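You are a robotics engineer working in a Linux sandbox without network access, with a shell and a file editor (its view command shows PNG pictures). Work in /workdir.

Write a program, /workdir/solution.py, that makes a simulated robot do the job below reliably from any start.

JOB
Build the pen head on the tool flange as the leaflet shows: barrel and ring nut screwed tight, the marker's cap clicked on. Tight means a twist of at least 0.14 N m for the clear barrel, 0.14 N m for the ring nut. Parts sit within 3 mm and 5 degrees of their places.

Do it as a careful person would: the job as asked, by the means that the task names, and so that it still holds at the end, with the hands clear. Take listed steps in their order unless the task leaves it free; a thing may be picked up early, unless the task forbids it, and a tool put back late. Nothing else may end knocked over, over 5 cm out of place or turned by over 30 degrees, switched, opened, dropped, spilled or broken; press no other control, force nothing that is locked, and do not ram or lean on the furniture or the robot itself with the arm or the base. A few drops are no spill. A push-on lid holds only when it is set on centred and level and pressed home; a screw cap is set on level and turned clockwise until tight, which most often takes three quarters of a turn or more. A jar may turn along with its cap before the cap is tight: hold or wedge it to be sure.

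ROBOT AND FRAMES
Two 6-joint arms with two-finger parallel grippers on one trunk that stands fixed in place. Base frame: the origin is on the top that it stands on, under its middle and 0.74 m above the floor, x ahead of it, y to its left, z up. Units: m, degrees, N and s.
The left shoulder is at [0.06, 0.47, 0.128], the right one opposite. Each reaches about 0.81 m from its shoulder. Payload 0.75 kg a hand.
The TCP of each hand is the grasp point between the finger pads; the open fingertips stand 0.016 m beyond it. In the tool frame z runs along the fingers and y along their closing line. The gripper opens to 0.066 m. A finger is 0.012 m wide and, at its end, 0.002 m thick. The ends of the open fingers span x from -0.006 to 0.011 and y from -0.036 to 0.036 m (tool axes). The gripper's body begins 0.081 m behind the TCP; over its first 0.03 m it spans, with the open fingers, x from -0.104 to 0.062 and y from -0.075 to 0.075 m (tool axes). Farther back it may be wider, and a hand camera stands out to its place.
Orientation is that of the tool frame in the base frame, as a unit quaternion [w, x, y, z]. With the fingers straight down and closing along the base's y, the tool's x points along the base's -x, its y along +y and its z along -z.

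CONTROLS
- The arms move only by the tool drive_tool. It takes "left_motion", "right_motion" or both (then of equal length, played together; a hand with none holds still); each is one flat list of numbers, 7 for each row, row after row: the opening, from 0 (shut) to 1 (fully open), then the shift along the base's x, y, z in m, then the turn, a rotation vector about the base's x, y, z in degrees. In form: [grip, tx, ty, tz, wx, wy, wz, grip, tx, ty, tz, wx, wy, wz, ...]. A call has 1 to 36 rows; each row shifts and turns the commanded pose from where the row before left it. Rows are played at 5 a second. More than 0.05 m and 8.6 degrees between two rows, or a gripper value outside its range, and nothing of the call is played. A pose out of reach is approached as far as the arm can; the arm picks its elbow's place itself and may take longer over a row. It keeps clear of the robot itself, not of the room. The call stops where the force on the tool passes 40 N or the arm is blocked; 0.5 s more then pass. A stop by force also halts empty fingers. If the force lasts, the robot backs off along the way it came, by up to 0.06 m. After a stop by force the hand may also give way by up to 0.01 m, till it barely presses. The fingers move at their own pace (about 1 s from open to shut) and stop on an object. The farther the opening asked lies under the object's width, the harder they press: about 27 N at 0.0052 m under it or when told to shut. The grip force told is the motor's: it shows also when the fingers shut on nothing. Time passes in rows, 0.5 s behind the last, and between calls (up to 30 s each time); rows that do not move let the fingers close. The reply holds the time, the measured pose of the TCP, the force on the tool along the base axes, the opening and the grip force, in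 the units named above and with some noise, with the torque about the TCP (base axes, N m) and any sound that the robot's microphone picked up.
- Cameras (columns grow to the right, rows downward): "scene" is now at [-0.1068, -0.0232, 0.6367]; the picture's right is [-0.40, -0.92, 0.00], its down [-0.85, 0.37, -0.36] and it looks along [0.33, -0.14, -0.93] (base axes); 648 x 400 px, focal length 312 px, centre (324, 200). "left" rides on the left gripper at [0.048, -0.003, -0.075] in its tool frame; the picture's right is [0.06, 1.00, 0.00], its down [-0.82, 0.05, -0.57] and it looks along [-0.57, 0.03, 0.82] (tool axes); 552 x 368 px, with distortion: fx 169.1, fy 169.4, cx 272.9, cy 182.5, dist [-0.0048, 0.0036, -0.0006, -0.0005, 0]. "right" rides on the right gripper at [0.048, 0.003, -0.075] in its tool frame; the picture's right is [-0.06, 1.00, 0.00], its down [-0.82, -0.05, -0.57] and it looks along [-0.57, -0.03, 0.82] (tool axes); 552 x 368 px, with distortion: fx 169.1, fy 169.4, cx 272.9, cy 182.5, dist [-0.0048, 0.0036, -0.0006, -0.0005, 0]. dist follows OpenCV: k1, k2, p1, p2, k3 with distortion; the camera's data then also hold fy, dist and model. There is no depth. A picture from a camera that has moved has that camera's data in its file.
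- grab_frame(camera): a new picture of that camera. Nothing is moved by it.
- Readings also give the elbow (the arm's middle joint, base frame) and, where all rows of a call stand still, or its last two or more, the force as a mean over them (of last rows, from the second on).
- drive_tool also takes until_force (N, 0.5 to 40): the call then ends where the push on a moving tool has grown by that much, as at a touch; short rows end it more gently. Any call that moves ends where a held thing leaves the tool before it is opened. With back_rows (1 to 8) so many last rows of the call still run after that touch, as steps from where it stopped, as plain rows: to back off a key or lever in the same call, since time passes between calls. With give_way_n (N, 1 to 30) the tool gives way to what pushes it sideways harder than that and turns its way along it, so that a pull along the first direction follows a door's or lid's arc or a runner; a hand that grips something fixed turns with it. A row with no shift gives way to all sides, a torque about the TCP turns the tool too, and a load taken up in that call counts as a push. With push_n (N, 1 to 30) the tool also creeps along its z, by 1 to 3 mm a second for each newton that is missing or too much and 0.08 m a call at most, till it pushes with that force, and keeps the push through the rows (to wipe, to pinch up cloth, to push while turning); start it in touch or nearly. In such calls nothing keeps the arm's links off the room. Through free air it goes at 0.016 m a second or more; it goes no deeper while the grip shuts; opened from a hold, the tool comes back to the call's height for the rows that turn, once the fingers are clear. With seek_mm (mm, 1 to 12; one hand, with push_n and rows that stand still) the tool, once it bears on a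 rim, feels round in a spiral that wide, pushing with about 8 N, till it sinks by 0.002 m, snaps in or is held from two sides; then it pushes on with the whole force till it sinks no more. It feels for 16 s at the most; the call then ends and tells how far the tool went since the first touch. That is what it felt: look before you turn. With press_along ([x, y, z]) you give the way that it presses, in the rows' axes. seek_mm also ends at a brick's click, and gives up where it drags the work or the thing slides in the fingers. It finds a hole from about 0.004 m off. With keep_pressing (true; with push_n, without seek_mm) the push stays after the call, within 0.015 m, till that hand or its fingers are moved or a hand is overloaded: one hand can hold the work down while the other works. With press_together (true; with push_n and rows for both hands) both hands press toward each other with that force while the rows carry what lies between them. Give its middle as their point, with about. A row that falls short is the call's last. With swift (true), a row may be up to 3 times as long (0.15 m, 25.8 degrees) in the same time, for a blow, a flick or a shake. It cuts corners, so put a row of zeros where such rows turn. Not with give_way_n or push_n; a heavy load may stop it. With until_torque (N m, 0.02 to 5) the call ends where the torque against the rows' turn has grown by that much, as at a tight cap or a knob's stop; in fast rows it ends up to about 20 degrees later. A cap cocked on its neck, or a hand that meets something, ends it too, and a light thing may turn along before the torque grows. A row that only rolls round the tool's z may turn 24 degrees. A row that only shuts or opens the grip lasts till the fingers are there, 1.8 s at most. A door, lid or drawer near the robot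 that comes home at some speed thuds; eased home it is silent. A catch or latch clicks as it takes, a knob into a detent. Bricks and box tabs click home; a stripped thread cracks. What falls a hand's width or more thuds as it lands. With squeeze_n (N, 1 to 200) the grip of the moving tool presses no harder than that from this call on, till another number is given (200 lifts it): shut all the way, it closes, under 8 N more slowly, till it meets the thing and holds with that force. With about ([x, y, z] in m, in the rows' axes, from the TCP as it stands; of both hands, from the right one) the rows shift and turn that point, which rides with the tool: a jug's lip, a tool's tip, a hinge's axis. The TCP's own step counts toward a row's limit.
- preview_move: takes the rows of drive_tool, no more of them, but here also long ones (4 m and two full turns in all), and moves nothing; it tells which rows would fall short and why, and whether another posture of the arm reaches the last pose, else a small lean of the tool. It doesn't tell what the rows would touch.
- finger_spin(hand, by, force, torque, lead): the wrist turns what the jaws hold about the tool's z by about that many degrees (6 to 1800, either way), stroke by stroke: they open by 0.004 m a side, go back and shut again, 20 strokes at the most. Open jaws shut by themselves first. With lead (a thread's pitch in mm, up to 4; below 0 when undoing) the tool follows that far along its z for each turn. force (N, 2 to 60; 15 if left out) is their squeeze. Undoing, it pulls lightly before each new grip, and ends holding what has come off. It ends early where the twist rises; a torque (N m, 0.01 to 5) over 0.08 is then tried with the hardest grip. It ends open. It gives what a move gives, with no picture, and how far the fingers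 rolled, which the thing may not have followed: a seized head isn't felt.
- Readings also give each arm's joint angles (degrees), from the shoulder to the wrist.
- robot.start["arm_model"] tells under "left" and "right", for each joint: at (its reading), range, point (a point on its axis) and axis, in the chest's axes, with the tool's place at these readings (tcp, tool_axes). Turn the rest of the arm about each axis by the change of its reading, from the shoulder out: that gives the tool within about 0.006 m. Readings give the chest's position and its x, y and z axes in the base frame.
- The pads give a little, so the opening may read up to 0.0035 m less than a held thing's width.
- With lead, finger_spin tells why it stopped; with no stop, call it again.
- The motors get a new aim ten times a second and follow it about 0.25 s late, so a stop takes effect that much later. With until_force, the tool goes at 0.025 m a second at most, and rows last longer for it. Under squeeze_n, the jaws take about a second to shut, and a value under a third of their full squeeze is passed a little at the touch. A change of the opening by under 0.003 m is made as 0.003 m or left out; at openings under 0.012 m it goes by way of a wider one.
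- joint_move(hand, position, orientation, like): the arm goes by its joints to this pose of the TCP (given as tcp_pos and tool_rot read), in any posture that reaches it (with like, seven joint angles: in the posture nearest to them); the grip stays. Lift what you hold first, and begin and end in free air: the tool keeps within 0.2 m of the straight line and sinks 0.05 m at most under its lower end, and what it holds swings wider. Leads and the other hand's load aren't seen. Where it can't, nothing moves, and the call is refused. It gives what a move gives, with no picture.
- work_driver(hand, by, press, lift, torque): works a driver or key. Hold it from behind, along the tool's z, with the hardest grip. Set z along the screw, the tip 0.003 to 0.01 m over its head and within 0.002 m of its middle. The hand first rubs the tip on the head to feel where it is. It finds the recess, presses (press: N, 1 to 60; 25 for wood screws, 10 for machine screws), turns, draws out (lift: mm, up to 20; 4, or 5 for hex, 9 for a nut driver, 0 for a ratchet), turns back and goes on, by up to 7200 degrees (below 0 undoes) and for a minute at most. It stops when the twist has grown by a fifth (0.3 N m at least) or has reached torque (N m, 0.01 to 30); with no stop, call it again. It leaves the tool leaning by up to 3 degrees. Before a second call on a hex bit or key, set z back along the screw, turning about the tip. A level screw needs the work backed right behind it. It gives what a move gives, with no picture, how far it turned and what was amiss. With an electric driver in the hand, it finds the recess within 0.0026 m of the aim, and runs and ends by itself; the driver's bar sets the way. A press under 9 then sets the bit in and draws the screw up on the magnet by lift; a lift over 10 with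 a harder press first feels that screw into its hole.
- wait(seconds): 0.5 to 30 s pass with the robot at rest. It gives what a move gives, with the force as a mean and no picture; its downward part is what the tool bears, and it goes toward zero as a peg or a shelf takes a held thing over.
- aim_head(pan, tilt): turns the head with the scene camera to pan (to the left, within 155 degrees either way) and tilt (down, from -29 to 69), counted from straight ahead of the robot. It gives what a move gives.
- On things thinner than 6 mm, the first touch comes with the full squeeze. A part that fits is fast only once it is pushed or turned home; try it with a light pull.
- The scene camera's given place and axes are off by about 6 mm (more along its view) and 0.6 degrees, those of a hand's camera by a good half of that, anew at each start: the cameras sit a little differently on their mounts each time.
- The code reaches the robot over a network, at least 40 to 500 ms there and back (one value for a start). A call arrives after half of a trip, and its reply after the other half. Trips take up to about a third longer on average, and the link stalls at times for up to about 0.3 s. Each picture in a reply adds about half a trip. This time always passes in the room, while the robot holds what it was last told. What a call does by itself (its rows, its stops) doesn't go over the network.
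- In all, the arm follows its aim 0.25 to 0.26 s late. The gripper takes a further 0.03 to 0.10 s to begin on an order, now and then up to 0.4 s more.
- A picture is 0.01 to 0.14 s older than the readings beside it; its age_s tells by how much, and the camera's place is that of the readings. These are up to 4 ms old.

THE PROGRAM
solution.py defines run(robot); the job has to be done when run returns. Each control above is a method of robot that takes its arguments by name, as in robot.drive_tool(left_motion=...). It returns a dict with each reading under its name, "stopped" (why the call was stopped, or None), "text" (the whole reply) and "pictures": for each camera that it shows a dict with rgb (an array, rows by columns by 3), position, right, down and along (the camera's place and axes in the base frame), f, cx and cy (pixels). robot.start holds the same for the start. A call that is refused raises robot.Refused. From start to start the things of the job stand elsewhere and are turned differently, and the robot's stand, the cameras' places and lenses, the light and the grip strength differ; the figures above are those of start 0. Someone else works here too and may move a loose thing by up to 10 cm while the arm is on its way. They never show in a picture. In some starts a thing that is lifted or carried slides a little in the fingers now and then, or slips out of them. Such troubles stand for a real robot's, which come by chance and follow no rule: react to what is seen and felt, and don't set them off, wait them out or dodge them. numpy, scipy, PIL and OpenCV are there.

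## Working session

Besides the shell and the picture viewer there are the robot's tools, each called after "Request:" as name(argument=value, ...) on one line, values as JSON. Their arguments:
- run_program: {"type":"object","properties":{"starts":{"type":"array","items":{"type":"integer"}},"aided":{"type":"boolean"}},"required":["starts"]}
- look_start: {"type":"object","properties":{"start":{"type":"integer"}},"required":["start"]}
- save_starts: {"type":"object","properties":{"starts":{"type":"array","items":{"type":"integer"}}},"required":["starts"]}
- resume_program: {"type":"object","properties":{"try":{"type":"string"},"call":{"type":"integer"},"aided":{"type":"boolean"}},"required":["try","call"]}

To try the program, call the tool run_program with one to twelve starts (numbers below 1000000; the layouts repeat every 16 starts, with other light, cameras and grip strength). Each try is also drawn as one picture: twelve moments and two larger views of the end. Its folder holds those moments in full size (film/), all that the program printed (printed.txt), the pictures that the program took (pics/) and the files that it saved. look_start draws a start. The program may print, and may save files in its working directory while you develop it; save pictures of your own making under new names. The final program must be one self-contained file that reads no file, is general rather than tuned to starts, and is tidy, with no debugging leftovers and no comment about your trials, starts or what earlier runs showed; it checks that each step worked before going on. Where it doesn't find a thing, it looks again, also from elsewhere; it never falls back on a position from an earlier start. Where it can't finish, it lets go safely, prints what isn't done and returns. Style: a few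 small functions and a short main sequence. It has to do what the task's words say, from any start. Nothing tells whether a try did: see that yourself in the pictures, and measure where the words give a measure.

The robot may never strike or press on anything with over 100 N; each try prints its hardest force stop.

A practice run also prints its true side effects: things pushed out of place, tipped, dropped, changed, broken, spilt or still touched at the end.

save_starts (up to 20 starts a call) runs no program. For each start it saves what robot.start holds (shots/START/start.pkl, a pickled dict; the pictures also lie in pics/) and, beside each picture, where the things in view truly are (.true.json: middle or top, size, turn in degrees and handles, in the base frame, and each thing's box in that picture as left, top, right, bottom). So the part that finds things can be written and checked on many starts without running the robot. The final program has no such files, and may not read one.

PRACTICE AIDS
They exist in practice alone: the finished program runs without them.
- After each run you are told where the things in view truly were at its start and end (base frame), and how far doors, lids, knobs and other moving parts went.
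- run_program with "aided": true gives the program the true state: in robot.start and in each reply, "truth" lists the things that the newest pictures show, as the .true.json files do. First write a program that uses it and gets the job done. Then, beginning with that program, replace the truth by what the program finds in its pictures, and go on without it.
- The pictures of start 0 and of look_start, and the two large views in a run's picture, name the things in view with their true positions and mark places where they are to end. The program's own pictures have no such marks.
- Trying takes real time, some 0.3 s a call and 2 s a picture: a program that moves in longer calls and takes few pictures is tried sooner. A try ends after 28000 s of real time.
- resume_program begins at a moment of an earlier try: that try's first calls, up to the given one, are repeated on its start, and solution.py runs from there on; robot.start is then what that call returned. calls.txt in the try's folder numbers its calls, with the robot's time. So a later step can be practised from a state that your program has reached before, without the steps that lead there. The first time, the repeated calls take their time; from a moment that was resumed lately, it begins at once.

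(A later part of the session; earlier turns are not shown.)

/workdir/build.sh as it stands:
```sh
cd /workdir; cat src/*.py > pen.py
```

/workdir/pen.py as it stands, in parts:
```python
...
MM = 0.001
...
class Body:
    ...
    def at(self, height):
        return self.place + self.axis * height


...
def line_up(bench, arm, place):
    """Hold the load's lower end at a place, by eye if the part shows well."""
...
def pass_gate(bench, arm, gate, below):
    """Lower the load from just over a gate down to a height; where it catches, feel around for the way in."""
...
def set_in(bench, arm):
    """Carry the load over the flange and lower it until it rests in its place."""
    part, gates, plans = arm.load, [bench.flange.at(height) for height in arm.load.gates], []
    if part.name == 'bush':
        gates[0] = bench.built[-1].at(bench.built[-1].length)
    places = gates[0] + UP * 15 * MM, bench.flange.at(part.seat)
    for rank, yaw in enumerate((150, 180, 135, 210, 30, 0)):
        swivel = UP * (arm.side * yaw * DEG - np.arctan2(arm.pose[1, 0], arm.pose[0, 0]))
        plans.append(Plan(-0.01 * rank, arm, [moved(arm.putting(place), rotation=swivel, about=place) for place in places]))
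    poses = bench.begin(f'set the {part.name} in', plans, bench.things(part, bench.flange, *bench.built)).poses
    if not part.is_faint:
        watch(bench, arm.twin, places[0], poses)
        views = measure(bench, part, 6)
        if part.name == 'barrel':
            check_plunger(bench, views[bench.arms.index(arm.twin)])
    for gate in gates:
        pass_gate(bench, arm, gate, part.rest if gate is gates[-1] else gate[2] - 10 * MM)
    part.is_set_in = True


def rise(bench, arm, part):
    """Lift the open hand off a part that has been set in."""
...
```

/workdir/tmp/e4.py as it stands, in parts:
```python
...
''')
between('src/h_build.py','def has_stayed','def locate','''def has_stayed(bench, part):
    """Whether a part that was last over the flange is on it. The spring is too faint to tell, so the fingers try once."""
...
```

```bash
cd /workdir && cat src/d_vision.py src/d_zparts.py
```

```text
# ---------------------------------------------------------------- seeing

TABLE_COLOUR = np.array([132.0, 148.0, 130.0])

# For each material, the mix of red, green and blue in which it stands out; with none, any change of colour counts.
CONTRAST = {
    'blue': (-1.0, 0.0, 0.0), 'metal': (1.0, 0.0, 0.0), 'brass': (1.0, 0.0, -1.0), 'orange': (0.8, -0.8, 0.0),
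    'white': (0.6, 0.0, 0.4), 'black': (-0.3, -0.4, -0.3), 'purple': (0.5, -1.0, 0.5), 'teal': (-1.0, 1.0, 0.0),
    'clear': (-0.5, -0.5, 1.0), 'steel': (0.0, 0.0, 0.0), 'hole': (0.0, 0.0, 0.0),
}

PALE = (None, 'white', 'metal', 'steel', 'clear', 'hole', 'purple')
LOOKALIKES = {'white': PALE, 'steel': (*PALE, 'black'), 'teal': ('blue', 'white'), 'brass': ('brass',)}


class Body:
    """Something with a pose, and with how sure that pose is: mm along and degrees about its own axes."""

    def __init__(self, solids, pose, shift=0.0, tilt=0.0):
        self.solids = solids
        self.believe(pose, shift, tilt)

    def believe(self, pose, shift=0.0, tilt=0.0):
        self.pose = self.prior = pose
        self.doubt = np.r_[np.broadcast_to(shift, 3) * MM, np.broadcast_to(tilt, 3) * DEG] + 1e-6
        return self

    @property
    def place(self):
        return self.pose[:3, 3]

    @property
    def axis(self):
        return self.pose[:3, 2]

    def at(self, height):
        return self.place + self.axis * height


class View(Body):
    """A picture, balanced on the table's green, and its camera."""

    def __init__(self, picture, pose, arm=None):
        super().__init__([], pose)
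        self.arm = arm
        self.focal = np.array([picture['f'], picture.get('fy', picture['f'])])
        self.centre = np.array([picture['cx'], picture['cy']])
        self.lens = np.array(picture.get('dist', np.zeros(5)), float)
        rgb = picture['rgb'].astype(np.float32)
        self.image = cv2.GaussianBlur(rgb * (TABLE_COLOUR / table_colour(rgb)).astype(np.float32), (0, 0), 0.7)
        self.fingers = [] if arm is None else [Body(fingers(arm.width), arm.pose)]

    def project(self, points):
        local = (points - self.place) @ self.pose[:3, :3]
        x, y = np.moveaxis(local[..., :2] / np.maximum(local[..., 2:], 5 * MM), -1, 0)
        k1, k2, p1, p2, _ = self.lens
        r2 = np.minimum(x * x + y * y, 5)
        radial = 1 + k1 * r2 + k2 * r2 * r2
        bent = [x * radial + 2 * p1 * x * y + p2 * (r2 + 2 * x * x), y * radial + p1 * (r2 + 2 * y * y) + 2 * p2 * x * y]
        return np.stack(bent, -1) * self.focal + self.centre

    def rays(self, pixels):
        flat = ((np.asarray(pixels, float) - self.centre) / self.focal).reshape(-1, 1, 2)
        flat = cv2.undistortPoints(flat, np.eye(3), self.lens)[:, 0]
        return (np.c_[flat, np.ones(len(flat))] @ self.pose[:3, :3].T).reshape(*np.shape(pixels)[:-1], 3)

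    def on_level(self, pixels, height):
        rays = self.rays(pixels)
        return self.place + rays * (height - self.place[2]) / rays[..., 2:]

    def flow(self, points):
        """Pixels moved per metre that each point moves, as 2 by 3 matrices."""
        return np.stack([self.project(points + d) - self.project(points) for d in np.eye(3) * 1e-5], -1) / 1e-5

    def inside(self, pixels, margin=3):
        return np.all((pixels > margin) & (pixels < np.array(self.image.shape[1::-1]) - 1 - margin), axis=-1)


def table_colour(rgb):
    small = cv2.resize(rgb, None, fx=0.25, fy=0.25, interpolation=cv2.INTER_AREA).reshape(-1, 3) + 1
    red, green, blue = np.log(small).T
    usable = (small[:, 1] > 60) & (small[:, 1] < 250) & (np.abs(red - blue) < 0.35)
    greenness = np.where(usable, green - (red + blue) / 2, -1)
    return np.median(small[greenness >= np.percentile(greenness, 95)], axis=0)


def sample(image, pixels):
    pixels = pixels.astype(np.float32)
    return cv2.remap(image, pixels[..., 0], pixels[..., 1], cv2.INTER_LINEAR, borderMode=cv2.BORDER_REPLICATE)


def likeness(colours, material):
    """From 0 to 1, how much these colours look like a material."""
    def ramp(value, none, full):
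        return np.clip((value - none) / (full - none), 0, 1)

    level = colours.mean(-1) + 8
    red, blue = (colours[..., 0] - colours[..., 1]) / level, (colours[..., 2] - colours[..., 1]) / level
    grey = ramp(red + blue, -0.21, -0.09) * ramp(np.abs(red) + np.abs(blue), 0.35, 0.2)
    return {
        'orange': ramp(red, 0.4, 0.65) * ramp(blue, 0, -0.2), 'brass': ramp(blue, -0.22, -0.42) * ramp(red, 0.65, 0.48),
        'purple': ramp(red, 0.08, 0.25) * ramp(blue, 0.15, 0.4), 'teal': ramp(red, -0.22, -0.38) * ramp(level, 50, 80),
        'white': grey * ramp(level, 130, 160), 'steel': grey * ramp(level, 40, 70),
        'clear': ramp(blue - red, 0.02, 0.08) * ramp(level, 80, 105), 'black': ramp(level, 110, 75), 'hole': level / -45,
    }[material]


def first_hit(view, pixels, bodies, through=('clear',)):
    """For each pixel, the solid that is seen there, or None."""
    rays = view.rays(pixels)
    nearest, seen = np.full(len(rays), np.inf), np.full(len(rays), None)
    for body in bodies:
        eye, local = apply(inverse(body.pose), view.place), rays @ body.pose[:3, :3]
        for solid in body.solids:
            if solid.material in through:
                continue
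            corners = apply(body.pose, solid.corners)
            box, behind = view.project(corners), ((corners - view.place) @ view.axis).min() < 0.01
            near = np.flatnonzero(behind | np.all((pixels > box.min(0) - 2) & (pixels < box.max(0) + 2), axis=1))
            slope = local[near] @ solid.faces[:, :3].T + 1e-12
            reach = -(solid.faces[:, :3] @ eye + solid.faces[:, 3]) / slope
            enter, leave = np.where(slope < 0, reach, 0).max(1), np.where(slope > 0, reach, np.inf).min(1)
            hit = (0 < enter) & (enter < leave) & (enter < nearest[near])
            nearest[near[hit]], seen[near[hit]] = enter[hit], solid
    return seen


class Outline:
    """Points on the visible borders of a body's solids in one view, with their outward normals in the picture."""

    def __init__(self, view, body, scene, through=('clear',)):
        self.view, self.body = view, body
        points, normals, owners = [], [], []
        for solid in body.solids:
            if solid.material in (None, *through):
                continue
            pixels = view.project(apply(body.pose, solid.corners))
            ring = cv2.convexHull(pixels.astype(np.float32), returnPoints=False)[:, 0]
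            ring = np.r_[ring, ring[0]]
            sides = np.diff(pixels[ring], axis=0)
            marks = np.r_[0, np.cumsum(np.linalg.norm(sides, axis=1))]
            stops = np.linspace(0, marks[-1], int(np.clip(marks[-1] / 2, 8, 160)), endpoint=False) + 0.1
            points.append(np.transpose([np.interp(stops, marks, c) for c in solid.corners[ring].T]))
            normals.append(unit(sides[np.clip(np.searchsorted(marks, stops) - 1, 0, len(sides) - 1)]) @ [[0, -1], [1, 0]])
            owners += [solid] * len(stops)
        points, normals = np.vstack(points), np.vstack(normals)
        pixels = view.project(apply(body.pose, points))
        flanks = np.r_[pixels - 0.5 * normals, pixels + 2 * normals]
        inner, outer = np.split(first_hit(view, flanks, scene + view.fingers, through), 2)
        keep = view.inside(pixels) & [a is s and (b is None or b.material != s.material)
                                      for s, a, b in zip(owners, inner, outer)]
        self.points, self.normals = points[keep], normals[keep]
        self.materials = np.array([s.material for s in owners])[keep]
        self.mix = np.array([CONTRAST[s.material] for s in owners], np.float32)[keep]

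    @property
    def world(self):
        return apply(self.body.pose, self.points)

    def shades(self, pixels, outside):
        """How much each point's material stands out at these pixels (one row of them a point) from the outside."""
        change = sample(self.view.image, pixels) - sample(self.view.image, outside)
        any_change = 50 * np.tanh(np.linalg.norm(change - 0.6 * change.mean(-1, keepdims=True), axis=-1) / 50)
        return np.where(self.mix.any(1, keepdims=True), np.einsum('nkc,nc->nk', change, self.mix), any_change)

    def find_edges(self, reach):
        """Look along the normals for the nearest strong fall of contrast."""
        pixels = self.view.project(self.world)
        steps = np.arange(-reach - 1, reach + 1.1, 0.25)
        across = pixels[:, None] + self.normals[:, None] * steps[:, None]
        shades = self.shades(across, across[:, -1:])
        fall, steps = shades[:, :-4] - shades[:, 4:], steps[2:-2]
        best = np.argmax(fall * np.exp(-0.5 * (steps / reach) ** 2), axis=1)
        strength = fall[np.arange(len(best)), best]
        weights = np.maximum(fall - 0.6 * strength[:, None], 0) * (np.abs(steps - steps[best, None]) < 1.6) + 1e-9
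        self.edges = pixels + self.normals * ((weights @ steps) / weights.sum(1))[:, None]
        self.trust = np.clip((strength - 2) / 6, 0, 1)

    def misses(self):
        return np.sum((self.view.project(self.world) - self.edges) * self.normals, axis=1)

    def flanks(self, shifts, inward, outward):
        """Pixels just inside and just outside each point, for each of many shifts of the body."""
        pixels = self.view.project(self.world)[:, None] + np.einsum('nij,kj->nki', self.view.flow(self.world), shifts)
        return pixels - inward * self.normals[:, None], pixels + outward * self.normals[:, None]

    def response(self, shifts):
        """The summed edge strength for each shift."""
        return np.clip(self.shades(*self.flanks(shifts, 1.5, 1.5)) / 25, -0.5, 1).sum(0)

    def match(self, shifts):
        """For each shift, how far each material's colour is inside its outline and not outside. One material scores
        up to 1; each further one adds to that if it is there and takes away if it is not."""
        inner, outer = (sample(self.view.image, pixels) for pixels in self.flanks(shifts, 1.3, 2))
        score = 0.3
        for material in set(self.materials):
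            own = self.materials == material
            gain = np.clip(likeness(inner[own], material) - likeness(outer[own], material), -1, 1)
            score += gain.sum(0) / (own.sum() + 1) - (0.15 if material == 'clear' else 0.3)
        return score


def outlines(views, bodies, scene):
    found = [Outline(view, body, scene) for view in views for body in bodies]
    return [outline for outline in found if len(outline.points)]


def lattice(spans, step):
    return np.array(list(itertools.product(*[np.arange(-(s // step), s // step + 1) * step for s in spans]))) * MM


def slide(views, body, others, spans, step):
    """Shift a body to where its outline meets the strongest edges; spans and step in mm, along the base's axes."""
    grid, seen = lattice(spans, step), outlines(views, [body], [body, *others])
    if seen:
        body.pose = moved(body.pose, grid[np.argmax(sum(outline.response(grid) for outline in seen))])


def fit(views, bodies, others=(), reaches=(4, 3, 2, 1.5, 1.5)):
    """Adjust cameras and bodies, each within its doubt, until outlines lie on edges. Each body gets its support:
    the share of its outline that does."""
    movers = [*views, *bodies]
    slot = {mover: slice(6 * i, 6 * i + 6) for i, mover in enumerate(movers)}
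    for reach in reaches:
        seen = outlines(views, bodies, [*bodies, *others])
        for outline in seen:
            outline.find_edges(reach)
        for _ in range(3):
            normal, pull = np.zeros((6 * len(movers),) * 2), np.zeros(6 * len(movers))
            for mover in movers:
                own = np.kron(np.eye(2), mover.prior[:3, :3].T) / mover.doubt[:, None]
                normal[slot[mover], slot[mover]] = own.T @ own
                pull[slot[mover]] = own.T @ own @ pose_gap(mover.prior, mover.pose)
            for outline in seen:
                world, misses = outline.world, outline.misses()
                slope = np.einsum('ni,nij->nj', outline.normals, outline.view.flow(world))
                rows = np.zeros((len(world), len(pull)))
                for mover, sign in ((outline.body, 1), (outline.view, -1)):
                    rows[:, slot[mover]] = sign * np.c_[slope, np.cross(world - mover.place, slope)]
                weights = 2 * outline.trust / (1 + (4 * misses / reach) ** 2)
                normal += rows.T @ (rows * weights[:, None])
                pull -= rows.T @ (weights * misses)
            change = np.linalg.solve(normal, pull)
            for mover in movers:
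                mover.pose = moved(mover.pose, *np.split(change[slot[mover]], 2))
    for body in bodies:
        hits = [outline.trust * (np.abs(outline.misses()) < 0.8) for outline in seen if outline.body is body]
        body.support = np.concatenate(hits).mean() if sum(map(len, hits)) >= 8 else 0.0
    return seen


# ---------------------------------------------------------------- finding things

class Part(Body):
    """A loose round part; its origin is the middle of its lower end. Sizes are given in mm.

    colour, mark: its most telling material and how far up that is. waist: how thick it is where it is held.
    pinch: how far up the fingertips go. gates: the heights at which its lower end passes over or into something
    on its way down. rest: the height at which it then stops. seat: its height once it is screwed or pressed home.
    slopes: the degrees by which its axis may rise when it lies on its side."""

    def __init__(self, name, solids, colour, mark, waist, pinch, gates, rest, seat=None, slopes=(0,)):
        super().__init__(solids, frame())
        self.name, self.colour, self.gates, self.slopes = name, colour, np.array(gates) * MM, np.array(slopes) * DEG
        self.mark, self.waist, self.pinch, self.rest, self.seat = np.array([mark, waist, pinch, rest, seat or rest]) * MM
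        self.corners = np.vstack([solid.corners for solid in solids])
        self.length, self.radius = self.corners[:, 2].max(), self.corners[:, 1].max()
        self.patch = max(np.ptp(solid.corners, axis=0).max() for solid in solids if solid.material == colour) * 0.4
        self.is_long, self.is_faint = self.length > 0.09, colour == 'steel'
        self.known, self.is_set_in, self.is_upset, self.mishaps = False, False, False, []
        self.laid = np.zeros(3)  # the way that it pointed when it was last laid down

    @property
    def ends(self):
        return np.array([self.place, self.at(self.length)])

    def is_endwise(self, hand):
        """Whether the fingers of a hand at this pose close on its two ends."""
        return abs(hand[:3, 1] @ self.axis) > 0.7

    def width_in(self, hand):
        return self.length if self.is_endwise(hand) else self.waist

    def mishaps_near(self, pose):
        """The poses, with the mark where this one has it, in which it seemed to rest when it could not be picked up."""
        return [other for other in self.mishaps if apart(apply(pose, UP * self.mark), apply(other, UP * self.mark)) < 0.025]

    def objections(self, pose):
        """How much speaks against its resting so: picking it up so has failed, or it was laid down the other way round."""
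        return sum(pose[:3, 2] @ other[:3, 2] > 0.9 for other in self.mishaps_near(pose)) + (pose[:3, 2] @ self.laid < -0.5)

    def lowest(self, pose):
        return apply(pose, self.corners)[:, 2].min()

    def rests(self):
        """The poses in which it may rest on the bench, with its mark over the origin."""
        yaws = np.arange(0, 360, 6 if self.is_long else 15) * DEG
        lying = [heading(yaw) + np.tan(slope) * UP for yaw in yaws for slope in self.slopes]
        poses = [frame(), frame(turn([np.pi, 0, 0]))] + [along((0, 0, 0), axis) for axis in lying]
        return [moved(pose, -pose[:3, 2] * self.mark * [1, 1, 0] - UP * self.lowest(pose)) for pose in poses]


def make_parts():
    """The parts, in the order of the leaflet."""
    return [
        Part('spring', [rod('steel', 8.1, 0, 24)],
             'steel', mark=12, waist=16.5, pinch=12, gates=[52], rest=32),
        Part('plunger', [lathe('brass', (9.6, 0), (10.4, 1), (10.4, 24)), rod('hole', 7.2, 24, 24.1)],
             'brass', mark=12, waist=21, pinch=12, gates=[56], rest=56),
        Part('barrel', [rod('black', 18, 0, 16), rod('clear', 12.5, 16, 88), rod('brass', 15, 88, 100)],
             'brass', mark=94, waist=30, pinch=82, gates=[80, 33], rest=26.5, seat=22, slopes=[-2]),
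        Part('marker', [lathe('black', (5, 0), (6.2, 15.4)), rod(None, 6.3, 15.4, 19.6), rod('teal', 6.3, 19.6, 58.7),
                        rod(None, 6.3, 58.7, 62.6), lathe('black', (6.3, 62.6), (6.3, 90), (5.4, 105), (2.8, 119.5)),
                        lathe('purple', (2.3, 119.5), (1.8, 124), (0.7, 128))],
             'teal', mark=39, waist=13, pinch=72, gates=[122, 80], rest=62),
        Part('bush', [rod('white', 11, 0, 8), rod('white', 14.5, 8, 16), rod('hole', 7.3, 16, 16.1), rod('hole', 7.3, -0.1, 0)],
             'white', mark=14, waist=29, pinch=10.5, gates=[190, 122], rest=114, slopes=[0, 25]),
        Part('nut', [rod('orange', 20.1, 0, 20), rod('hole', 9.2, 20, 20.1), rod('hole', 15.5, -0.1, 0)],
             'orange', mark=16, waist=40, pinch=9, gates=[190, 130], rest=119, seat=114.5),
        Part('cap', [lathe('purple', (7.4, 0), (7, 43), (5.8, 46)), block('purple', (6, 9.4), (-2, 2), (7, 42)),
                     rod('hole', 6, -0.1, 0)],
             'purple', mark=23, waist=15, pinch=24, gates=[190], rest=157, seat=156),
    ]


def find_fixture(view, solids, middle, spans, others):
    """Something that stands on the bench nearly square to the robot."""
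    tries = [Body(solids, frame(turn(UP * yaw * DEG), middle)) for yaw in (0, -4, 4)]
    for body in tries:
        slide([view], body, others, spans, 3)
        fit([view], [body.believe(body.pose, (10, 10, 0), (0, 0, 5))], others)
    return max(tries, key=lambda body: body.support)


def patches(view, part, others, count=10):
    """The pixels where the part's colour stands out most as a patch of its size, away from things of like colour."""
    grid = lattice((260, 480, 0), 2).reshape(261, 481, 3) + [0.168 - 0.04 * part.is_long, 0, min(part.mark, part.radius)]
    pixels, steep = view.project(grid), unit(grid - view.place)[..., 2] < -0.5
    seen = likeness(sample(view.image, pixels), part.colour) * (view.inside(pixels) & steep)
    taken = np.zeros(seen.shape, np.uint8)
    if seen.any():
        alike = LOOKALIKES.get(part.colour, (part.colour, 'white'))
        hits = first_hit(view, pixels[seen > 0], others + view.fingers, through=())
        taken[seen > 0] = [hit is not None and hit.material in alike for hit in hits]
    seen[cv2.dilate(taken, np.ones((7, 7))) > 0] = 0
    core, wide = (cv2.GaussianBlur(seen, (0, 0), k * part.patch / (2 * MM)) for k in (0.8, 2))
    score = core - 1.5 * wide
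    peaks = (score > 0.02) & (score == cv2.dilate(score, np.ones((11, 11))))
    return pixels[peaks][np.argsort(-score[peaks])][:count]


def rate(view, part, pose, others, span):
    """How well the part matches the picture within a span in mm of a pose, and the pose where it matches best."""
    body, shifts = Body(part.solids, pose), lattice((span, span, 0), 1)
    outline = Outline(view, body, [body, *others], through=())
    if len(outline.points) < 6:
        return 0.0, pose
    scores = outline.match(shifts)
    return scores.max(), moved(pose, shifts[scores.argmax()])


def spot(view, part, others):
    """Where and how the part may be resting on the bench or on something flat: (score, pose) pairs, best first."""
    found = []
    for pixel in patches(view, part, others):
        under = first_hit(view, pixel[None], others)[0]
        floor = 0 if under is None or under.corners[:, 2].max() > 0.041 else under.corners[:, 2].max()
        poses = [moved(rest, view.on_level(pixel, floor + apply(rest, UP * part.mark)[2]) * [1, 1, 0] + UP * floor)
                 for rest in part.rests()]
        spans = [12 if part.is_long and pose[2, 2] > 0.9 else 4 for pose in poses]
        found.append(ranked(rate(view, part, pose, others, span) for pose, span in zip(poses, spans))[0])
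    return ranked(found)


def crossing(views, points):
    """Where the rays from each view through its own point come nearest to one another, and how near."""
    across = [np.eye(3) - np.outer(ray, ray) for ray in unit([point - view.place for view, point in zip(views, points)])]
    middle = np.linalg.solve(sum(across), sum(plane @ point for plane, point in zip(across, points)))
    return middle, 2 * np.linalg.norm(across[0] @ (middle - points[0]))


def identify(views, part, others):
    """How a part rests, be it on or against something, from pictures taken from two sides: a score and a pose."""
    def rated(pose):
        scores, poses = zip(*[rate(view, part, pose, others, 6) for view in views])
        mark, gap = crossing(views, [apply(each, UP * part.mark) for each in poses])
        pose = moved(pose, mark - apply(pose, UP * part.mark))
        astray = max(gap - 3 * MM, 0) + max(-part.lowest(pose) - 3 * MM, 0)
        return np.mean(scores) - 20 * astray - 0.15 * part.objections(pose), pose

    def pointing(mark, axis):
        return rated(along(mark - unit(axis) * part.mark, axis))

    seen = [[view.on_level(pixel, 0) for pixel in patches(view, part, others)] for view in views]
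    crossings = [crossing(views, points) for points in itertools.product(*seen)]
    marks = ranked((-apart(mark, part.at(part.mark)) - 3 * gap, mark) for mark, gap in crossings if gap < 15 * MM)
    if not marks:
        return rated(part.pose)
    free = ranked(pointing(marks[0][1], heading(2.4 * k) + UP * np.tan(np.arcsin(k / 80))) for k in range(-79, 80))
    for step in (8 * DEG, 4 * DEG):
        free = ranked(pointing(apply(pose, UP * part.mark), pose[:3, :3] @ (x, y, 1)) for _, pose in free[:4]
                      for x, y in itertools.product((-step, 0, step), repeat=2))
    flat = [rated(moved(rest, apply(free[0][1], UP * part.mark) * [1, 1, 0])) for rest in part.rests()]
    flat = [(score + 0.08, moved(pose, -UP * part.lowest(pose))) for score, pose in flat if part.lowest(pose) < 5 * MM]
    return ranked([free[0], rated(part.pose), *flat])[0]
```

```bash
cd /workdir && cat src/e_calib.py src/f_bench.py; cat tmp/solution_nom.py; cat tmp/sum.py
```

```text
# ---------------------------------------------------------------- calibration

def sight_flange(view, flange, span):
    """The true pose of a hand's camera, from the flange in its picture."""
    guess = Body(FLANGE, flange.pose)
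    slide([view], guess, [], (span, span, 0), 2)
    view.believe(moved(view.pose, rotation=swing(guess.place - view.place, flange.place - view.place)), 20, 8)
    fit([view], [flange.believe(flange.pose)], reaches=(7, 6, 4, 3, 2, 1.5, 1.5))
    return flange.support > 0.6


def adjust_arms(sightings, flange, first_mounts):
    """Joint offsets, camera mounts and the flange's place that explain where the cameras were seen to be."""
    arms, rough = list(first_mounts), flange.pose

    def use(x):
        for arm, own in zip(arms, x[3:].reshape(-1, 12)):
            arm.offsets, arm.mount = own[:6], moved(first_mounts[arm], own[6:9], own[9:])
        flange.believe(moved(rough, (x[0], x[1], 0), x[2] * UP))

    def errors(x):
        use(x)
        gaps = [pose_gap(arm.forward(q + arm.offsets)[0] @ arm.mount @ seen, flange.pose) for arm, q, seen in sightings]
        return np.r_[np.ravel(gaps / np.r_[[0.4 * MM] * 3, 0.3 * DEG, 0.3 * DEG, 0.15 * DEG]), x / doubt]

    of_arm = np.r_[[0.5 * DEG] * 3, [2.5 * DEG] * 3, [3.5 * MM] * 3, [0.4 * DEG] * 3]
    doubt = np.r_[8 * MM, 8 * MM, 2 * DEG, np.tile(of_arm, len(arms))]
    use(least_squares(errors, np.zeros(len(doubt)), x_scale=doubt, loss='soft_l1', f_scale=2).x)


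# Sideways offset from the flange, height, yaw and pitch of the calibration views.
SIGHTS = [(0.08, 0.20, 90, 0), (0.0, 0.17, 135, 0), (0.0, 0.14, 180, 0), (0.03, 0.12, 90, 0),
          (0.12, 0.17, 90, 30), (0.17, 0.19, 90, 5)]


def calibrate(arms, flange):
    """Let each hand look at the flange from several sides."""
    sightings, first_mounts = [], {arm: arm.mount for arm in arms}
    for arm in arms:
        for aside, height, yaw, pitch in SIGHTS:
            arm.move(hand_pose(flange.place + [0, arm.side * aside, height], arm.side * yaw * DEG, pitch * DEG))
            view = arm.look()
            if sight_flange(view, flange, 12 if arm.offsets.any() else 50):
                sightings.append((arm, arm.q, inverse(view.pose) @ flange.pose))
                adjust_arms(sightings, flange, first_mounts)
        arm.move(hand_pose(flange.place + [0, arm.side * 0.17, 0.25], arm.side * 90 * DEG))
        arm.move(hand_pose([0.17, arm.side * 0.33, 0.28], arm.side * 140 * DEG))
        if sum(seer is arm for seer, _, _ in sightings) < 3:
            raise Trouble(f'the {arm.name} hand cannot make out the flange')


# ---------------------------------------------------------------- the bench

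def fill(xs, ys, zs, pitch=15):
    """Points throughout a box whose ranges are given in mm."""
    return np.array(list(itertools.product(*[np.linspace(a, b, int((b - a) / pitch) + 2) for a, b in (xs, ys, zs)]))) * MM


# A way to go about a task: how well it is liked, the arm, the poses that it passes and the opening that it needs.
Plan = collections.namedtuple('Plan', 'liking arm poses width', defaults=[None])
LIKELY = 0.3  # the least score at which a part counts as seen

# The flange, the marker's stand and the leaflet, each with the region (middle in m, spans in mm) that is searched for it.
FIXTURES = [(FLANGE, (0.14, 0, 0), (100, 160, 0)), (STAND, (0.14, -0.2, 0), (100, 120, 0)), (LEAFLET, (0.25, 0, 0), (90, 150, 0))]
PALM_POINTS = np.vstack([fill(*np.c_[solid.corners.min(0), solid.corners.max(0)] / MM) for solid in PALM])
PALM_POINTS = PALM_POINTS[(PALM_POINTS[:, 2] > -0.14) | (np.hypot(*PALM_POINTS[:, :2].T) < 0.043)]


def finger_points(width):
    ends = np.array([solid.corners.reshape(3, 4, 3) for solid in fingers(width)])
    return np.vstack([np.linspace(ends[:, k], ends[:, k + 1], count).reshape(-1, 3) for k, count in ((0, 12), (1, 4))])


def distance(points, bodies):
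    """How far each point is at least from all of these bodies."""
    nearest = np.full(len(points), np.inf)
    for body in bodies:
        local = apply(inverse(body.pose), points)
        for solid in body.solids:
            nearest = np.minimum(nearest, (local @ solid.faces[:, :3].T + solid.faces[:, 3]).max(1))
    return nearest


def raised(pose, height):
    return moved(pose, UP * max(height - pose[2, 3], 0))


class Bench:
    """The two arms and what is known to be around them."""

    def __init__(self, robot):
        self.robot = robot
        self.arms = left, right = Arm(robot, 'left'), Arm(robot, 'right')
        left.twin, right.twin = right, left
        self.parts = {part.name: part for part in make_parts()}
        self.fixtures = [Body(TRUNK + WALL, frame())]
        self.flange, self.head_mount = None, frame()
        self.built, self.racked = [], []

    def holder(self, part):
        return next((arm for arm in self.arms if arm.load is part), None)

    def is_over_flange(self, part):
        return apart(part.place, self.flange.place) < 0.015

    def hand(self, arm, pose=None):
        return Body(PALM + fingers(arm.width), arm.pose if pose is None else pose)

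    def things(self, *without):
        for arm in self.arms:
            if arm.load:
                arm.load.pose = arm.pose @ arm.hold
        return [body for body in self.fixtures + [part for part in self.parts.values() if part.known] if body not in without]

    def overview(self):
        picture = self.robot.grab_frame(camera='scene')['pictures']['scene']
        return View(picture, camera_pose(picture) @ self.head_mount)

    def room(self, arm, poses, bodies, width=None, floor=-1.0):
        """The least room left around the hand and its load at these poses; the palm needs more than the fingers."""
        near = finger_points(arm.width if width is None else width)
        if arm.load:
            near = np.vstack([near, apply(arm.hold, arm.load.corners[::4])])
        counts = len(near), len(PALM_POINTS), 10
        needs, floors = np.repeat([0, 8 * MM, 45 * MM], counts), np.repeat([floor, max(floor, 0), 0], counts)
        clouds = [np.vstack([apply(pose, np.vstack([near, PALM_POINTS])), arm.forearm(pose)]) for pose in poses]
        return min((np.minimum(distance(cloud, bodies), cloud[:, 2] - floors) - needs).min() for cloud in clouds)

    def routes(self, arm, goal):
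        """Routes to a pose that keep clear of everything: the wide ones, shortest first, then the narrow ones."""
        start, bodies = arm.pose, self.things(arm.load) + [self.hand(arm.twin)]
        enough = min(25 * MM, self.room(arm, [start, goal], bodies, floor=0.02) - 2 * MM)
        routes, narrow = [[goal]], []
        for height in (0.14, 0.19, 0.23, 0.27):
            up, over = raised(start, height), raised(goal, height)
            hub = hand_pose([0.15, arm.side * 0.25, max(up[2, 3], over[2, 3])], arm.side * 90 * DEG)
            routes += [[up, over, goal], [up, hub, over, goal], [moved(start, UP * 0.04), hub, moved(goal, UP * 0.04), goal]]
        for route in routes:
            postures = [arm.q, *map(arm.posture, route)]
            if all(q is not None for q in postures):
                poses = [pose for a, b in pairs(postures) for pose in arm.way(a + arm.offsets, b + arm.offsets, 0.02)]
                room = self.room(arm, poses, bodies, floor=0.02)
                if room >= enough:
                    yield route
                elif room >= 0:
                    narrow.append((room, route))
        yield from (route for _, route in ranked(narrow))

    def try_travel(self, arm, goal, *then):
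        """Go to a pose if the robot allows a route to it and on through further poses; returns whether it did."""
        route = next((route for route in itertools.islice(self.routes(arm, goal), 3) if arm.may(*route, *then)), [])
        for pose in route:
            if np.abs(pose_gap(pose, arm.pose)).max() > 5 * MM:
                if arm.move(pose)['stopped'] or np.linalg.norm(pose[:3, 3] - arm.pose[:3, 3]) > 0.03:
                    raise Trouble(f'the {arm.name} hand was stopped on its way')
        return bool(route)

    def travel(self, arm, goal):
        if not self.try_travel(arm, goal):
            raise Trouble(f'no free way for the {arm.name} hand')

    def begin(self, task, plans, bodies, floor=-1.0):
        """Go to the start of the best plan that can be carried out, and return it. Lack of room for the hand, opened
        to the plan's width, a wound-up wrist and mishaps are taken off a plan's liking, which is in metres."""
        queue = sorted((-plan.liking, False, index) for index, plan in enumerate(plans))
        while queue:
            cost, rated, index = heapq.heappop(queue)
            _, arm, poses, width = plans[index]
            if rated and width and arm.grip != min(width / FULL_OPENING, 1):
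                arm.open_to(width)
            if rated and self.try_travel(arm, *poses):
                return plans[index]
            if not rated and all(map(arm.can, poses)):
                room = self.room(arm, poses, bodies, width, floor)
                if room > -2 * MM:
                    cost += max(15 * MM - room, 0) + 1.5 * MM * abs(arm.posture(poses[0])[5])
                    heapq.heappush(queue, (cost + 0.015 * arm.mishaps_at(poses[-1]), True, index))
        raise Trouble(f'no room to {task}')

    def park(self, *arms):
        for arm in arms:
            goal = hand_pose([0.17, arm.side * 0.33, 0.28], arm.side * 140 * DEG)
            if np.linalg.norm(goal[:3, 3] - arm.pose[:3, 3]) > 0.03:
                self.travel(arm, goal)

    def find_fixtures(self):
        """A picture of the head's, and the fixtures in it; while one of them is missing, the head turns and looks again."""
        for pan in (None, 0, -25, 25):
            if pan is not None:
                self.robot.aim_head(pan=pan, tilt=64)
            view, found = self.overview(), []
            for solids, middle, spans in FIXTURES:
                found.append(find_fixture(view, solids, middle, spans, found + self.fixtures))
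            if min(body.support for body in found) > 0.3:
                return view, found
        raise Trouble('the flange, the stand or the leaflet is not in sight')

    def survey(self):
        """Find the fixtures, and calibrate the arms and the head's camera on them."""
        for arm in self.arms:
            arm.move(raised(moved(arm.pose, [-0.03, (arm.shoulder[1] - arm.pose[1, 3]) / 4, 0]), 0.28))
        self.park(*self.arms)
        view, (self.flange, stand, leaflet) = self.find_fixtures()
        given, seen_at = view.pose, self.flange.place
        calibrate(self.arms, self.flange)
        for body in (stand, leaflet):
            body.believe(moved(body.pose, self.flange.place - seen_at), (10, 10, 0), (0, 0, 3))
        view.believe(moved(given, self.flange.place - seen_at), 10, 0.7)
        fit([view], [self.flange, stand, leaflet], self.fixtures, reaches=(6, 5, 4, 3, 2, 1.5))
        self.head_mount = inverse(given) @ view.pose
        self.fixtures += [self.flange, stand, leaflet]
        for name, slot in (('marker', (0, 0.03, 0.004)), ('cap', (0, -0.03, 0.034))):
            self.parts[name].pose, self.parts[name].known = frame(pos=apply(stand.pose, slot)), True
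            self.racked.append(self.parts[name])

    def note_mishap(self, part):
        """Remember how things stood when a step failed, so that the next try goes about it otherwise."""
        for thing in (*self.arms, part):
            thing.mishaps.append(thing.pose)
        part.is_upset = True

    def find(self, view, part):
        """Look for a loose part in a picture; places where it could not be picked up count for less."""
        found = ranked((score - 0.25 * len(part.mishaps_near(pose)), pose) for score, pose in spot(view, part, self.things(part)))
        part.known = bool(found) and found[0][0] > LIKELY
        if part.known:
            part.pose = found[0][1]
        return part.known

    def take_stock(self):
        """See with the head where the loose parts are."""
        self.park(*self.arms)
        view = self.overview()
        loose = [part for part in self.parts.values() if part not in self.built + self.racked]
        for part in sorted(loose, key=lambda part: -part.radius):
            self.find(view, part)

    def search(self, part):
        """Look all over the bench with the hands' cameras."""
        for arm in self.arms:
            self.park(arm.twin)
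            for x, aside, yaw in ((0.0, 0.25, 180), (0.2, 0.28, 135), (0.12, 0.1, 90), (0.0, 0.15, 90)):
                pose = hand_pose([x, arm.side * aside, 0.24], arm.side * yaw * DEG)
                if self.try_travel(arm, pose) and self.find(arm.look(), part):
                    return self.park(arm)
        part.mishaps = []
        raise Trouble(f'the {part.name} is nowhere to be seen')
import sys; sys.path[:0]=['/workdir','/workdir/tmp']
import dbg
def run(robot): dbg.full(robot)
import sys,glob,re,pickle
# sum.py RUNGLOB : one-line verdicts and notable events
for d in sorted(glob.glob('/workdir/runs/'+sys.argv[1]),key=lambda d:(d.split('_start')[0],int(d.split('start')[1]))):
    T=open(d+'/out.txt').read().split('\n')
    ev=[re.sub(r'\s+',' ',l)[:110] for l in T if re.search(r'PRINT|CRASH|Error|DROP|FAILED|EVENT(?!.*snap)(?!.*left the tool)(?! thud)|put_down |search',l) and 'TROUBLE' not in l and 'it sank' not in l and 'is built' not in l]
    part=''; seeks=[]
    for l in T:
        m=re.search(r'MARK pre_([a-z]+)',l); part=m[1] if m else part
        if 'SEEK' in l: seeks.append(part[:3])
    print(d.split('/')[-1],'BUILT' if any('is built' in l for l in T) else 'NOT BUILT',T[-2][:40],'seeks',*seeks,'tight',*[l.split()[-1] for l in T if ' tighten ' in l])
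    for e in ev[:int(sys.argv[2]) if sys.argv[2:] else 8]: print('     ',e)
```

```bash
cd /workdir && cp pen.py old/pen_046.py && python - <<'E'
import re
p='src/h_build.py'
s=open(p).read()
old="""        pass_gate(bench, arm, gate, part.rest if gate is gates[-1] else gate[2] - 10 * MM)
    part.is_set_in = True
"""
new="""        pass_gate(bench, arm, gate, part.rest if gate is gates[-1] else gate[2] - 10 * MM)
    if part.name == 'plunger':  # nothing guides it on the spring
        line_up(bench, arm, bench.flange.at(part.rest + 0.5 * MM))
    part.is_set_in = True
"""
assert old in s
open(p,'w').write(s.replace(old,new))
E
sh build.sh && cp tmp/solution_nom.py solution.py && cat dbg.py | head -150
```

```text
import sys; sys.path[:0]=['/workdir','/workdir/tmp']
import pen, pickle, numpy as np, cv2, glob
from pen import *
from mont import mont
np.set_printoptions(suppress=True,linewidth=200,precision=2)
def last(pat='*'): return sorted(glob.glob('/workdir/runs/'+pat))[-1]
def draw(v,pts=(),box=None,size=450,text=''):
    pts=[p for p in pts if len(p)]
    if box is None:
        allp=np.vstack(pts); lo,hi=allp.min(0),allp.max(0); c=(lo+hi)/2; h=(hi-lo).max()/2*1.15+6
    else: c=np.array(box[:2]); h=box[2]
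    s=size/(2*h); M=np.array([[s,0,size/2-c[0]*s],[0,s,size/2-c[1]*s]])
    im=cv2.warpAffine(np.ascontiguousarray(np.clip(v.image,0,255).astype(np.uint8)[:,:,::-1]),M,(size,size),flags=cv2.INTER_CUBIC)
    cols=[(0,0,255),(0,255,0),(255,255,0),(255,0,255),(0,255,255),(255,0,0)]
    for k,p in enumerate(pts):
        for q in (p-c)*s+size/2:
            if np.all(np.abs(q)<1e4): cv2.circle(im,(int(q[0]*8),int(q[1]*8)),8,cols[k%len(cols)],-1,cv2.LINE_AA,3)
    cv2.putText(im,text,(3,14),0,0.45,(0,255,255),1)
    return im
def show(v,bodies,others=(),**k):
    return draw(v,[v.project(o.world) for o in outlines([v],bodies,[*bodies,*others])],**k)
class Rec:
    """records every picture with the state of the arms"""
    def __init__(s,robot): s.robot=robot; s.start=robot.start; s.Refused=robot.Refused; s.pics=[]; s.calls=[]; s.truth=robot.start.get('truth'); s.arms=[]; s.tag=''
    def __getattr__(s,n):
        f=getattr(s.robot,n)
        def g(**k):
            r=f(**k); s.calls.append((n,{a:b for a,b in k.items()},{a:b for a,b in r.items() if a not in('pictures',)},s.tag))
            if r.get('truth'): s.truth=r['truth']
            if n=='grab_frame': s.pics.append(dict(call=len(s.calls),cam=k['camera'],pic=r['pictures'][k['camera']],truth=r.get('truth'),tag=s.tag,arms={a.name:dict(pose=a.pose,mount=a.mount,width=a.width,q=a.q) for a in s.arms}))
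            return r
        return g
    def save(s,**extra): pickle.dump(dict(pics=s.pics,calls=s.calls,start=s.start,**extra),open('log.pkl','wb'))
class FakeArm:
    def __init__(s,d): s.__dict__.update(d)
def view_of(p):
    if p['cam']=='scene': return View(p['pic'],camera_pose(p['pic']))
    a=FakeArm(p['arms'][p['cam']]); return View(p['pic'],a.pose@a.mount,a)
def truth_of(t,name):
    t=t['things'] if isinstance(t,dict) else t
    for x in t or []:
        if name in x['name']: return x

import os, time, traceback, copy
class Dev:
    """hooks pen's functions to log what they do"""
    def __init__(s,robot,overlays=True):
        s.rec=Rec(robot); s.f=open('out.txt','w'); s.n=0; s.base=0; s.depth=[]; os.makedirs('ov',exist_ok=True); s.bench=None; s.fits=[]
        fit0=pen.fit
        def fit(views,bodies,others=(),**k):
            named=[b for b in bodies if hasattr(b,'name')]
            if named: before=([ (v.pose,v.prior,v.doubt) for v in views],[(getattr(b,'name',None),b.pose,b.prior,b.doubt) for b in bodies])
            seen=fit0(views,bodies,others,**k)
            if named and overlays:
                s.n+=1; ims=[]
                for v in views:
                    c=np.vstack([v.project(apply(b.pose,b.corners)) for b in named]); c=np.clip(c,0,[552,368]); lo,hi=c.min(0),c.max(0)
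                    O=[o for o in seen if o.view is v]; px=[v.project(o.world) for o in O]; ok=[o.trust*(np.abs(o.misses())<0.8)>0.5 for o in O]
                    good=np.vstack([p[k] for p,k in zip(px,ok)]+[np.zeros((0,2))]); bad=np.vstack([p[~k] for p,k in zip(px,ok)]+[np.full((1,2),-999.)])
                    im=draw(v,[bad,good],box=(*(lo+hi)/2,(hi-lo).max()*0.6+10),size=300)[::-1,::-1].copy()
                    cv2.putText(im,f'{s.n} {s.depth[-1] if s.depth else ""} {named[0].name}',(3,14),0,0.45,(0,255,255),1); ims.append(im)
                cv2.imwrite(f'ov/{s.n:03d}.png',np.hstack(ims))
                s.log(f'  fit{s.n}',*[f'{b.name} s{b.support:.2f} {s.rel(b)}{s.true(b)}' for b in named],*[f'flange s{b.support:.2f}' for b in bodies if b not in named])
                if 0: s.fits.append(dict(n=s.n,pics=list(range(len(s.rec.pics)-len(views),len(s.rec.pics))),before=before,after=[b.pose for b in bodies],views=[v.pose for v in views],others=[(b.solids if not hasattr(b,'name') else b.name,b.pose) for b in others],step=s.depth[-1:] ))
            return seen
        pen.fit=fit
    def rel(s,b):
        o=s.bench.flange.place
        return f'{((b.place-o)*1000).round(1)} ax{(np.degrees(b.axis[:2])).round(1)}'
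    def true(s,b):
        t=truth_of(s.rec.truth,'ink' if b.name=='marker' else b.name)
        if not t: return ''
        m=truth_of(s.start_truth,'ink'); o=np.array([0.1173,m['centre'][1]+0.17,0])
        return f' T{((np.array(t["centre"])-o-b.axis*b.length/2)*1000).round(1)} t{t["tilt"]}'
    def log(s,*a): print(f'[{s.base+len(s.rec.calls)}]',*a,file=s.f,flush=True)
    def trace(s,*names):
        for n in names:
            owner=pen
            if '.' in n: c,n=n.split('.'); owner=getattr(pen,c)
            def wrap(f,n):
                def g(*a,**k):
                    s.depth.append(n); s.rec.tag=n; s.log(n,*[getattr(x,'name','') for x in a])
                    try: return f(*a,**k)
                    except pen.Trouble as e: s.log('  TROUBLE in',n,':',e); raise
                    finally: s.depth.pop()
                return g
            setattr(owner,n,wrap(getattr(owner,n),n))
    def new(s):
        s.start_truth=s.rec.start.get('truth'); s.bench=Bench(s.rec); s.rec.arms=s.bench.arms; return s.bench
    def mark(s,name):
        open(f'ck_{name}.pkl','wb').write(freeze(s.bench,s.base+len(s.rec.calls),s.start_truth)); s.log('MARK',name)
    def attach(s,b):
        b.robot=s.rec; s.bench=b; s.rec.arms=b.arms
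        for a in b.arms: a.robot=s.rec
    def resume(s,run,name):
        if isinstance(name,int):
            L=pickle.load(open(last(run)+'/log.pkl','rb')); sn=next(x for x in L['snaps'] if x['call']==name); b=pickle.loads(sn['state'])[0]; s.base=name; s.start_truth=L['start_truth']
        else: b,(s.base,s.start_truth)=pickle.load(open(f'{last(run)}/ck_{name}.pkl','rb'))
        s.attach(b)
        for a in b.arms: a.__dict__.setdefault('mishaps',[])
        for p in pen.make_parts():
            q=b.parts[p.name]; q.__dict__.update({k:v for k,v in p.__dict__.items() if k not in('pose','prior','known','doubt','mishaps','is_set_in','is_upset')}); [q.__dict__.setdefault(k,v) for k,v in dict(is_set_in=False,is_upset=False,mishaps=[]).items()]
        return b
    def run(s,go):
        try: go(s)
        except Exception: s.log(traceback.format_exc())
        finally: s.rec.save(fits=s.fits)
    def shot(s,*cams):
        for c in cams: s.rec.grab_frame(camera=c)
        s.log('truth',*[f"{t['name'].split()[-1]}{t['centre']}t{t['tilt']}y{t['yaw']}" for t in s.rec.truth if 'leaf' not in t['name']])
def heard(r):
    return str(r.get('heard',''))+' '+str(r['stopped'] or '')
def freeze(b,*args):
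    rob=b.robot; reps=[a.reply for a in b.arms]; b.robot=None
    for a in b.arms: a.robot=None; a.reply={k:v for k,v in a.reply.items() if k not in('pictures','text','truth','arm_model')}
    try: return pickle.dumps((b,args))
    finally:
        b.robot=rob
        for a,r in zip(b.arms,reps): a.robot=rob; a.reply=r
def full(robot,resume=None,then=None,drops=()):
    """runs pen.run with logging"""
    d=Dev(robot); d.snaps=[]; t0=time.time()
    d.trace(*[n for n in 'pick hand_over set_in pass_gate screw click rise back_off locate Bench.search Bench.survey put_down inspect'.split() if '.' in n or hasattr(pen,n)])
    def snap(n):
        f=getattr(pen,n)
        def g(b,*a,**k):
            rec=dict(fn=n,state=freeze(b,*a),kw=k,pic=len(d.rec.pics),call=d.base+len(d.rec.calls),fit=d.n+1); d.snaps.append(rec); d.depth.append(n)
            try: return f(b,*a,**k)
            finally: d.depth.pop()
        setattr(pen,n,g)
    for n in('measure','refine','measure_offered','examine'): snap(n)
    def after(owner,n,msg):
        f=getattr(owner,n)
        def g(*a,**k):
            c=len(d.rec.calls); r=f(*a,**k); m=msg(r,len(d.rec.calls)-c,*a)
            if m: d.log('   ',n,m)
            return r
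        setattr(owner,n,g)
    def gap(a,g): return (pose_gap(g,a.pose)[:3]*1000).round(1)
    after(pen,'glide',lambda r,c,a,g,*x:f'{r} n{c} gap{gap(a,g)} f{a.reply[a.name+"_force"]}'+(f' foot {(a.pose@a.hold)[2,3]*1000:.1f}' if a.load else ''))
    after(pen.Arm,'settle',lambda r,c,a,g,*x:f'{r} n{c} gap{gap(a,g)} {np.degrees(np.linalg.norm(pose_gap(g,a.pose)[3:])):.1f}')
    after(pen,'twist',lambda r,c,a,p,ang:f'{ang/DEG:.0f} got {r/DEG:.1f} m{a.torque} w{a.width} {"STOP" if a.reply["stopped"] else ""}' if ang>0 else '')
    after(pen,'close_on',lambda r,c,a,p,*x:f'{a.name} w{a.width} F{a.reply[a.name+"_gripper_force"]}')
    after(pen,'tighten',lambda r,c,*a:f'{r:.2f}')
    after(pen,'push_until_snap',lambda r,c,*a:f'{r} n{c}')
    after(pen,'is_on_flange',lambda r,c,*a:f'{r}')
    def hp(p): return f'{(p[:3,3]*1000).round()} yaw{np.degrees(np.arctan2(-p[0,1],p[1,1]))+180:.0f} pitch{np.degrees(np.arcsin(p[2,0]))*-1:.0f}'
    after(pen.Bench,'begin',lambda r,c,b,t,*a:f'{t}: {r.arm.name} n{c} {hp(r.poses[-1])}')
    drive0=pen.Arm.drive
    pending=list(drops); rng=np.random.default_rng(int(os.getcwd().split('start')[-1].split('_')[0])+int(os.path.basename(os.getcwd())[:3])*1000)
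```

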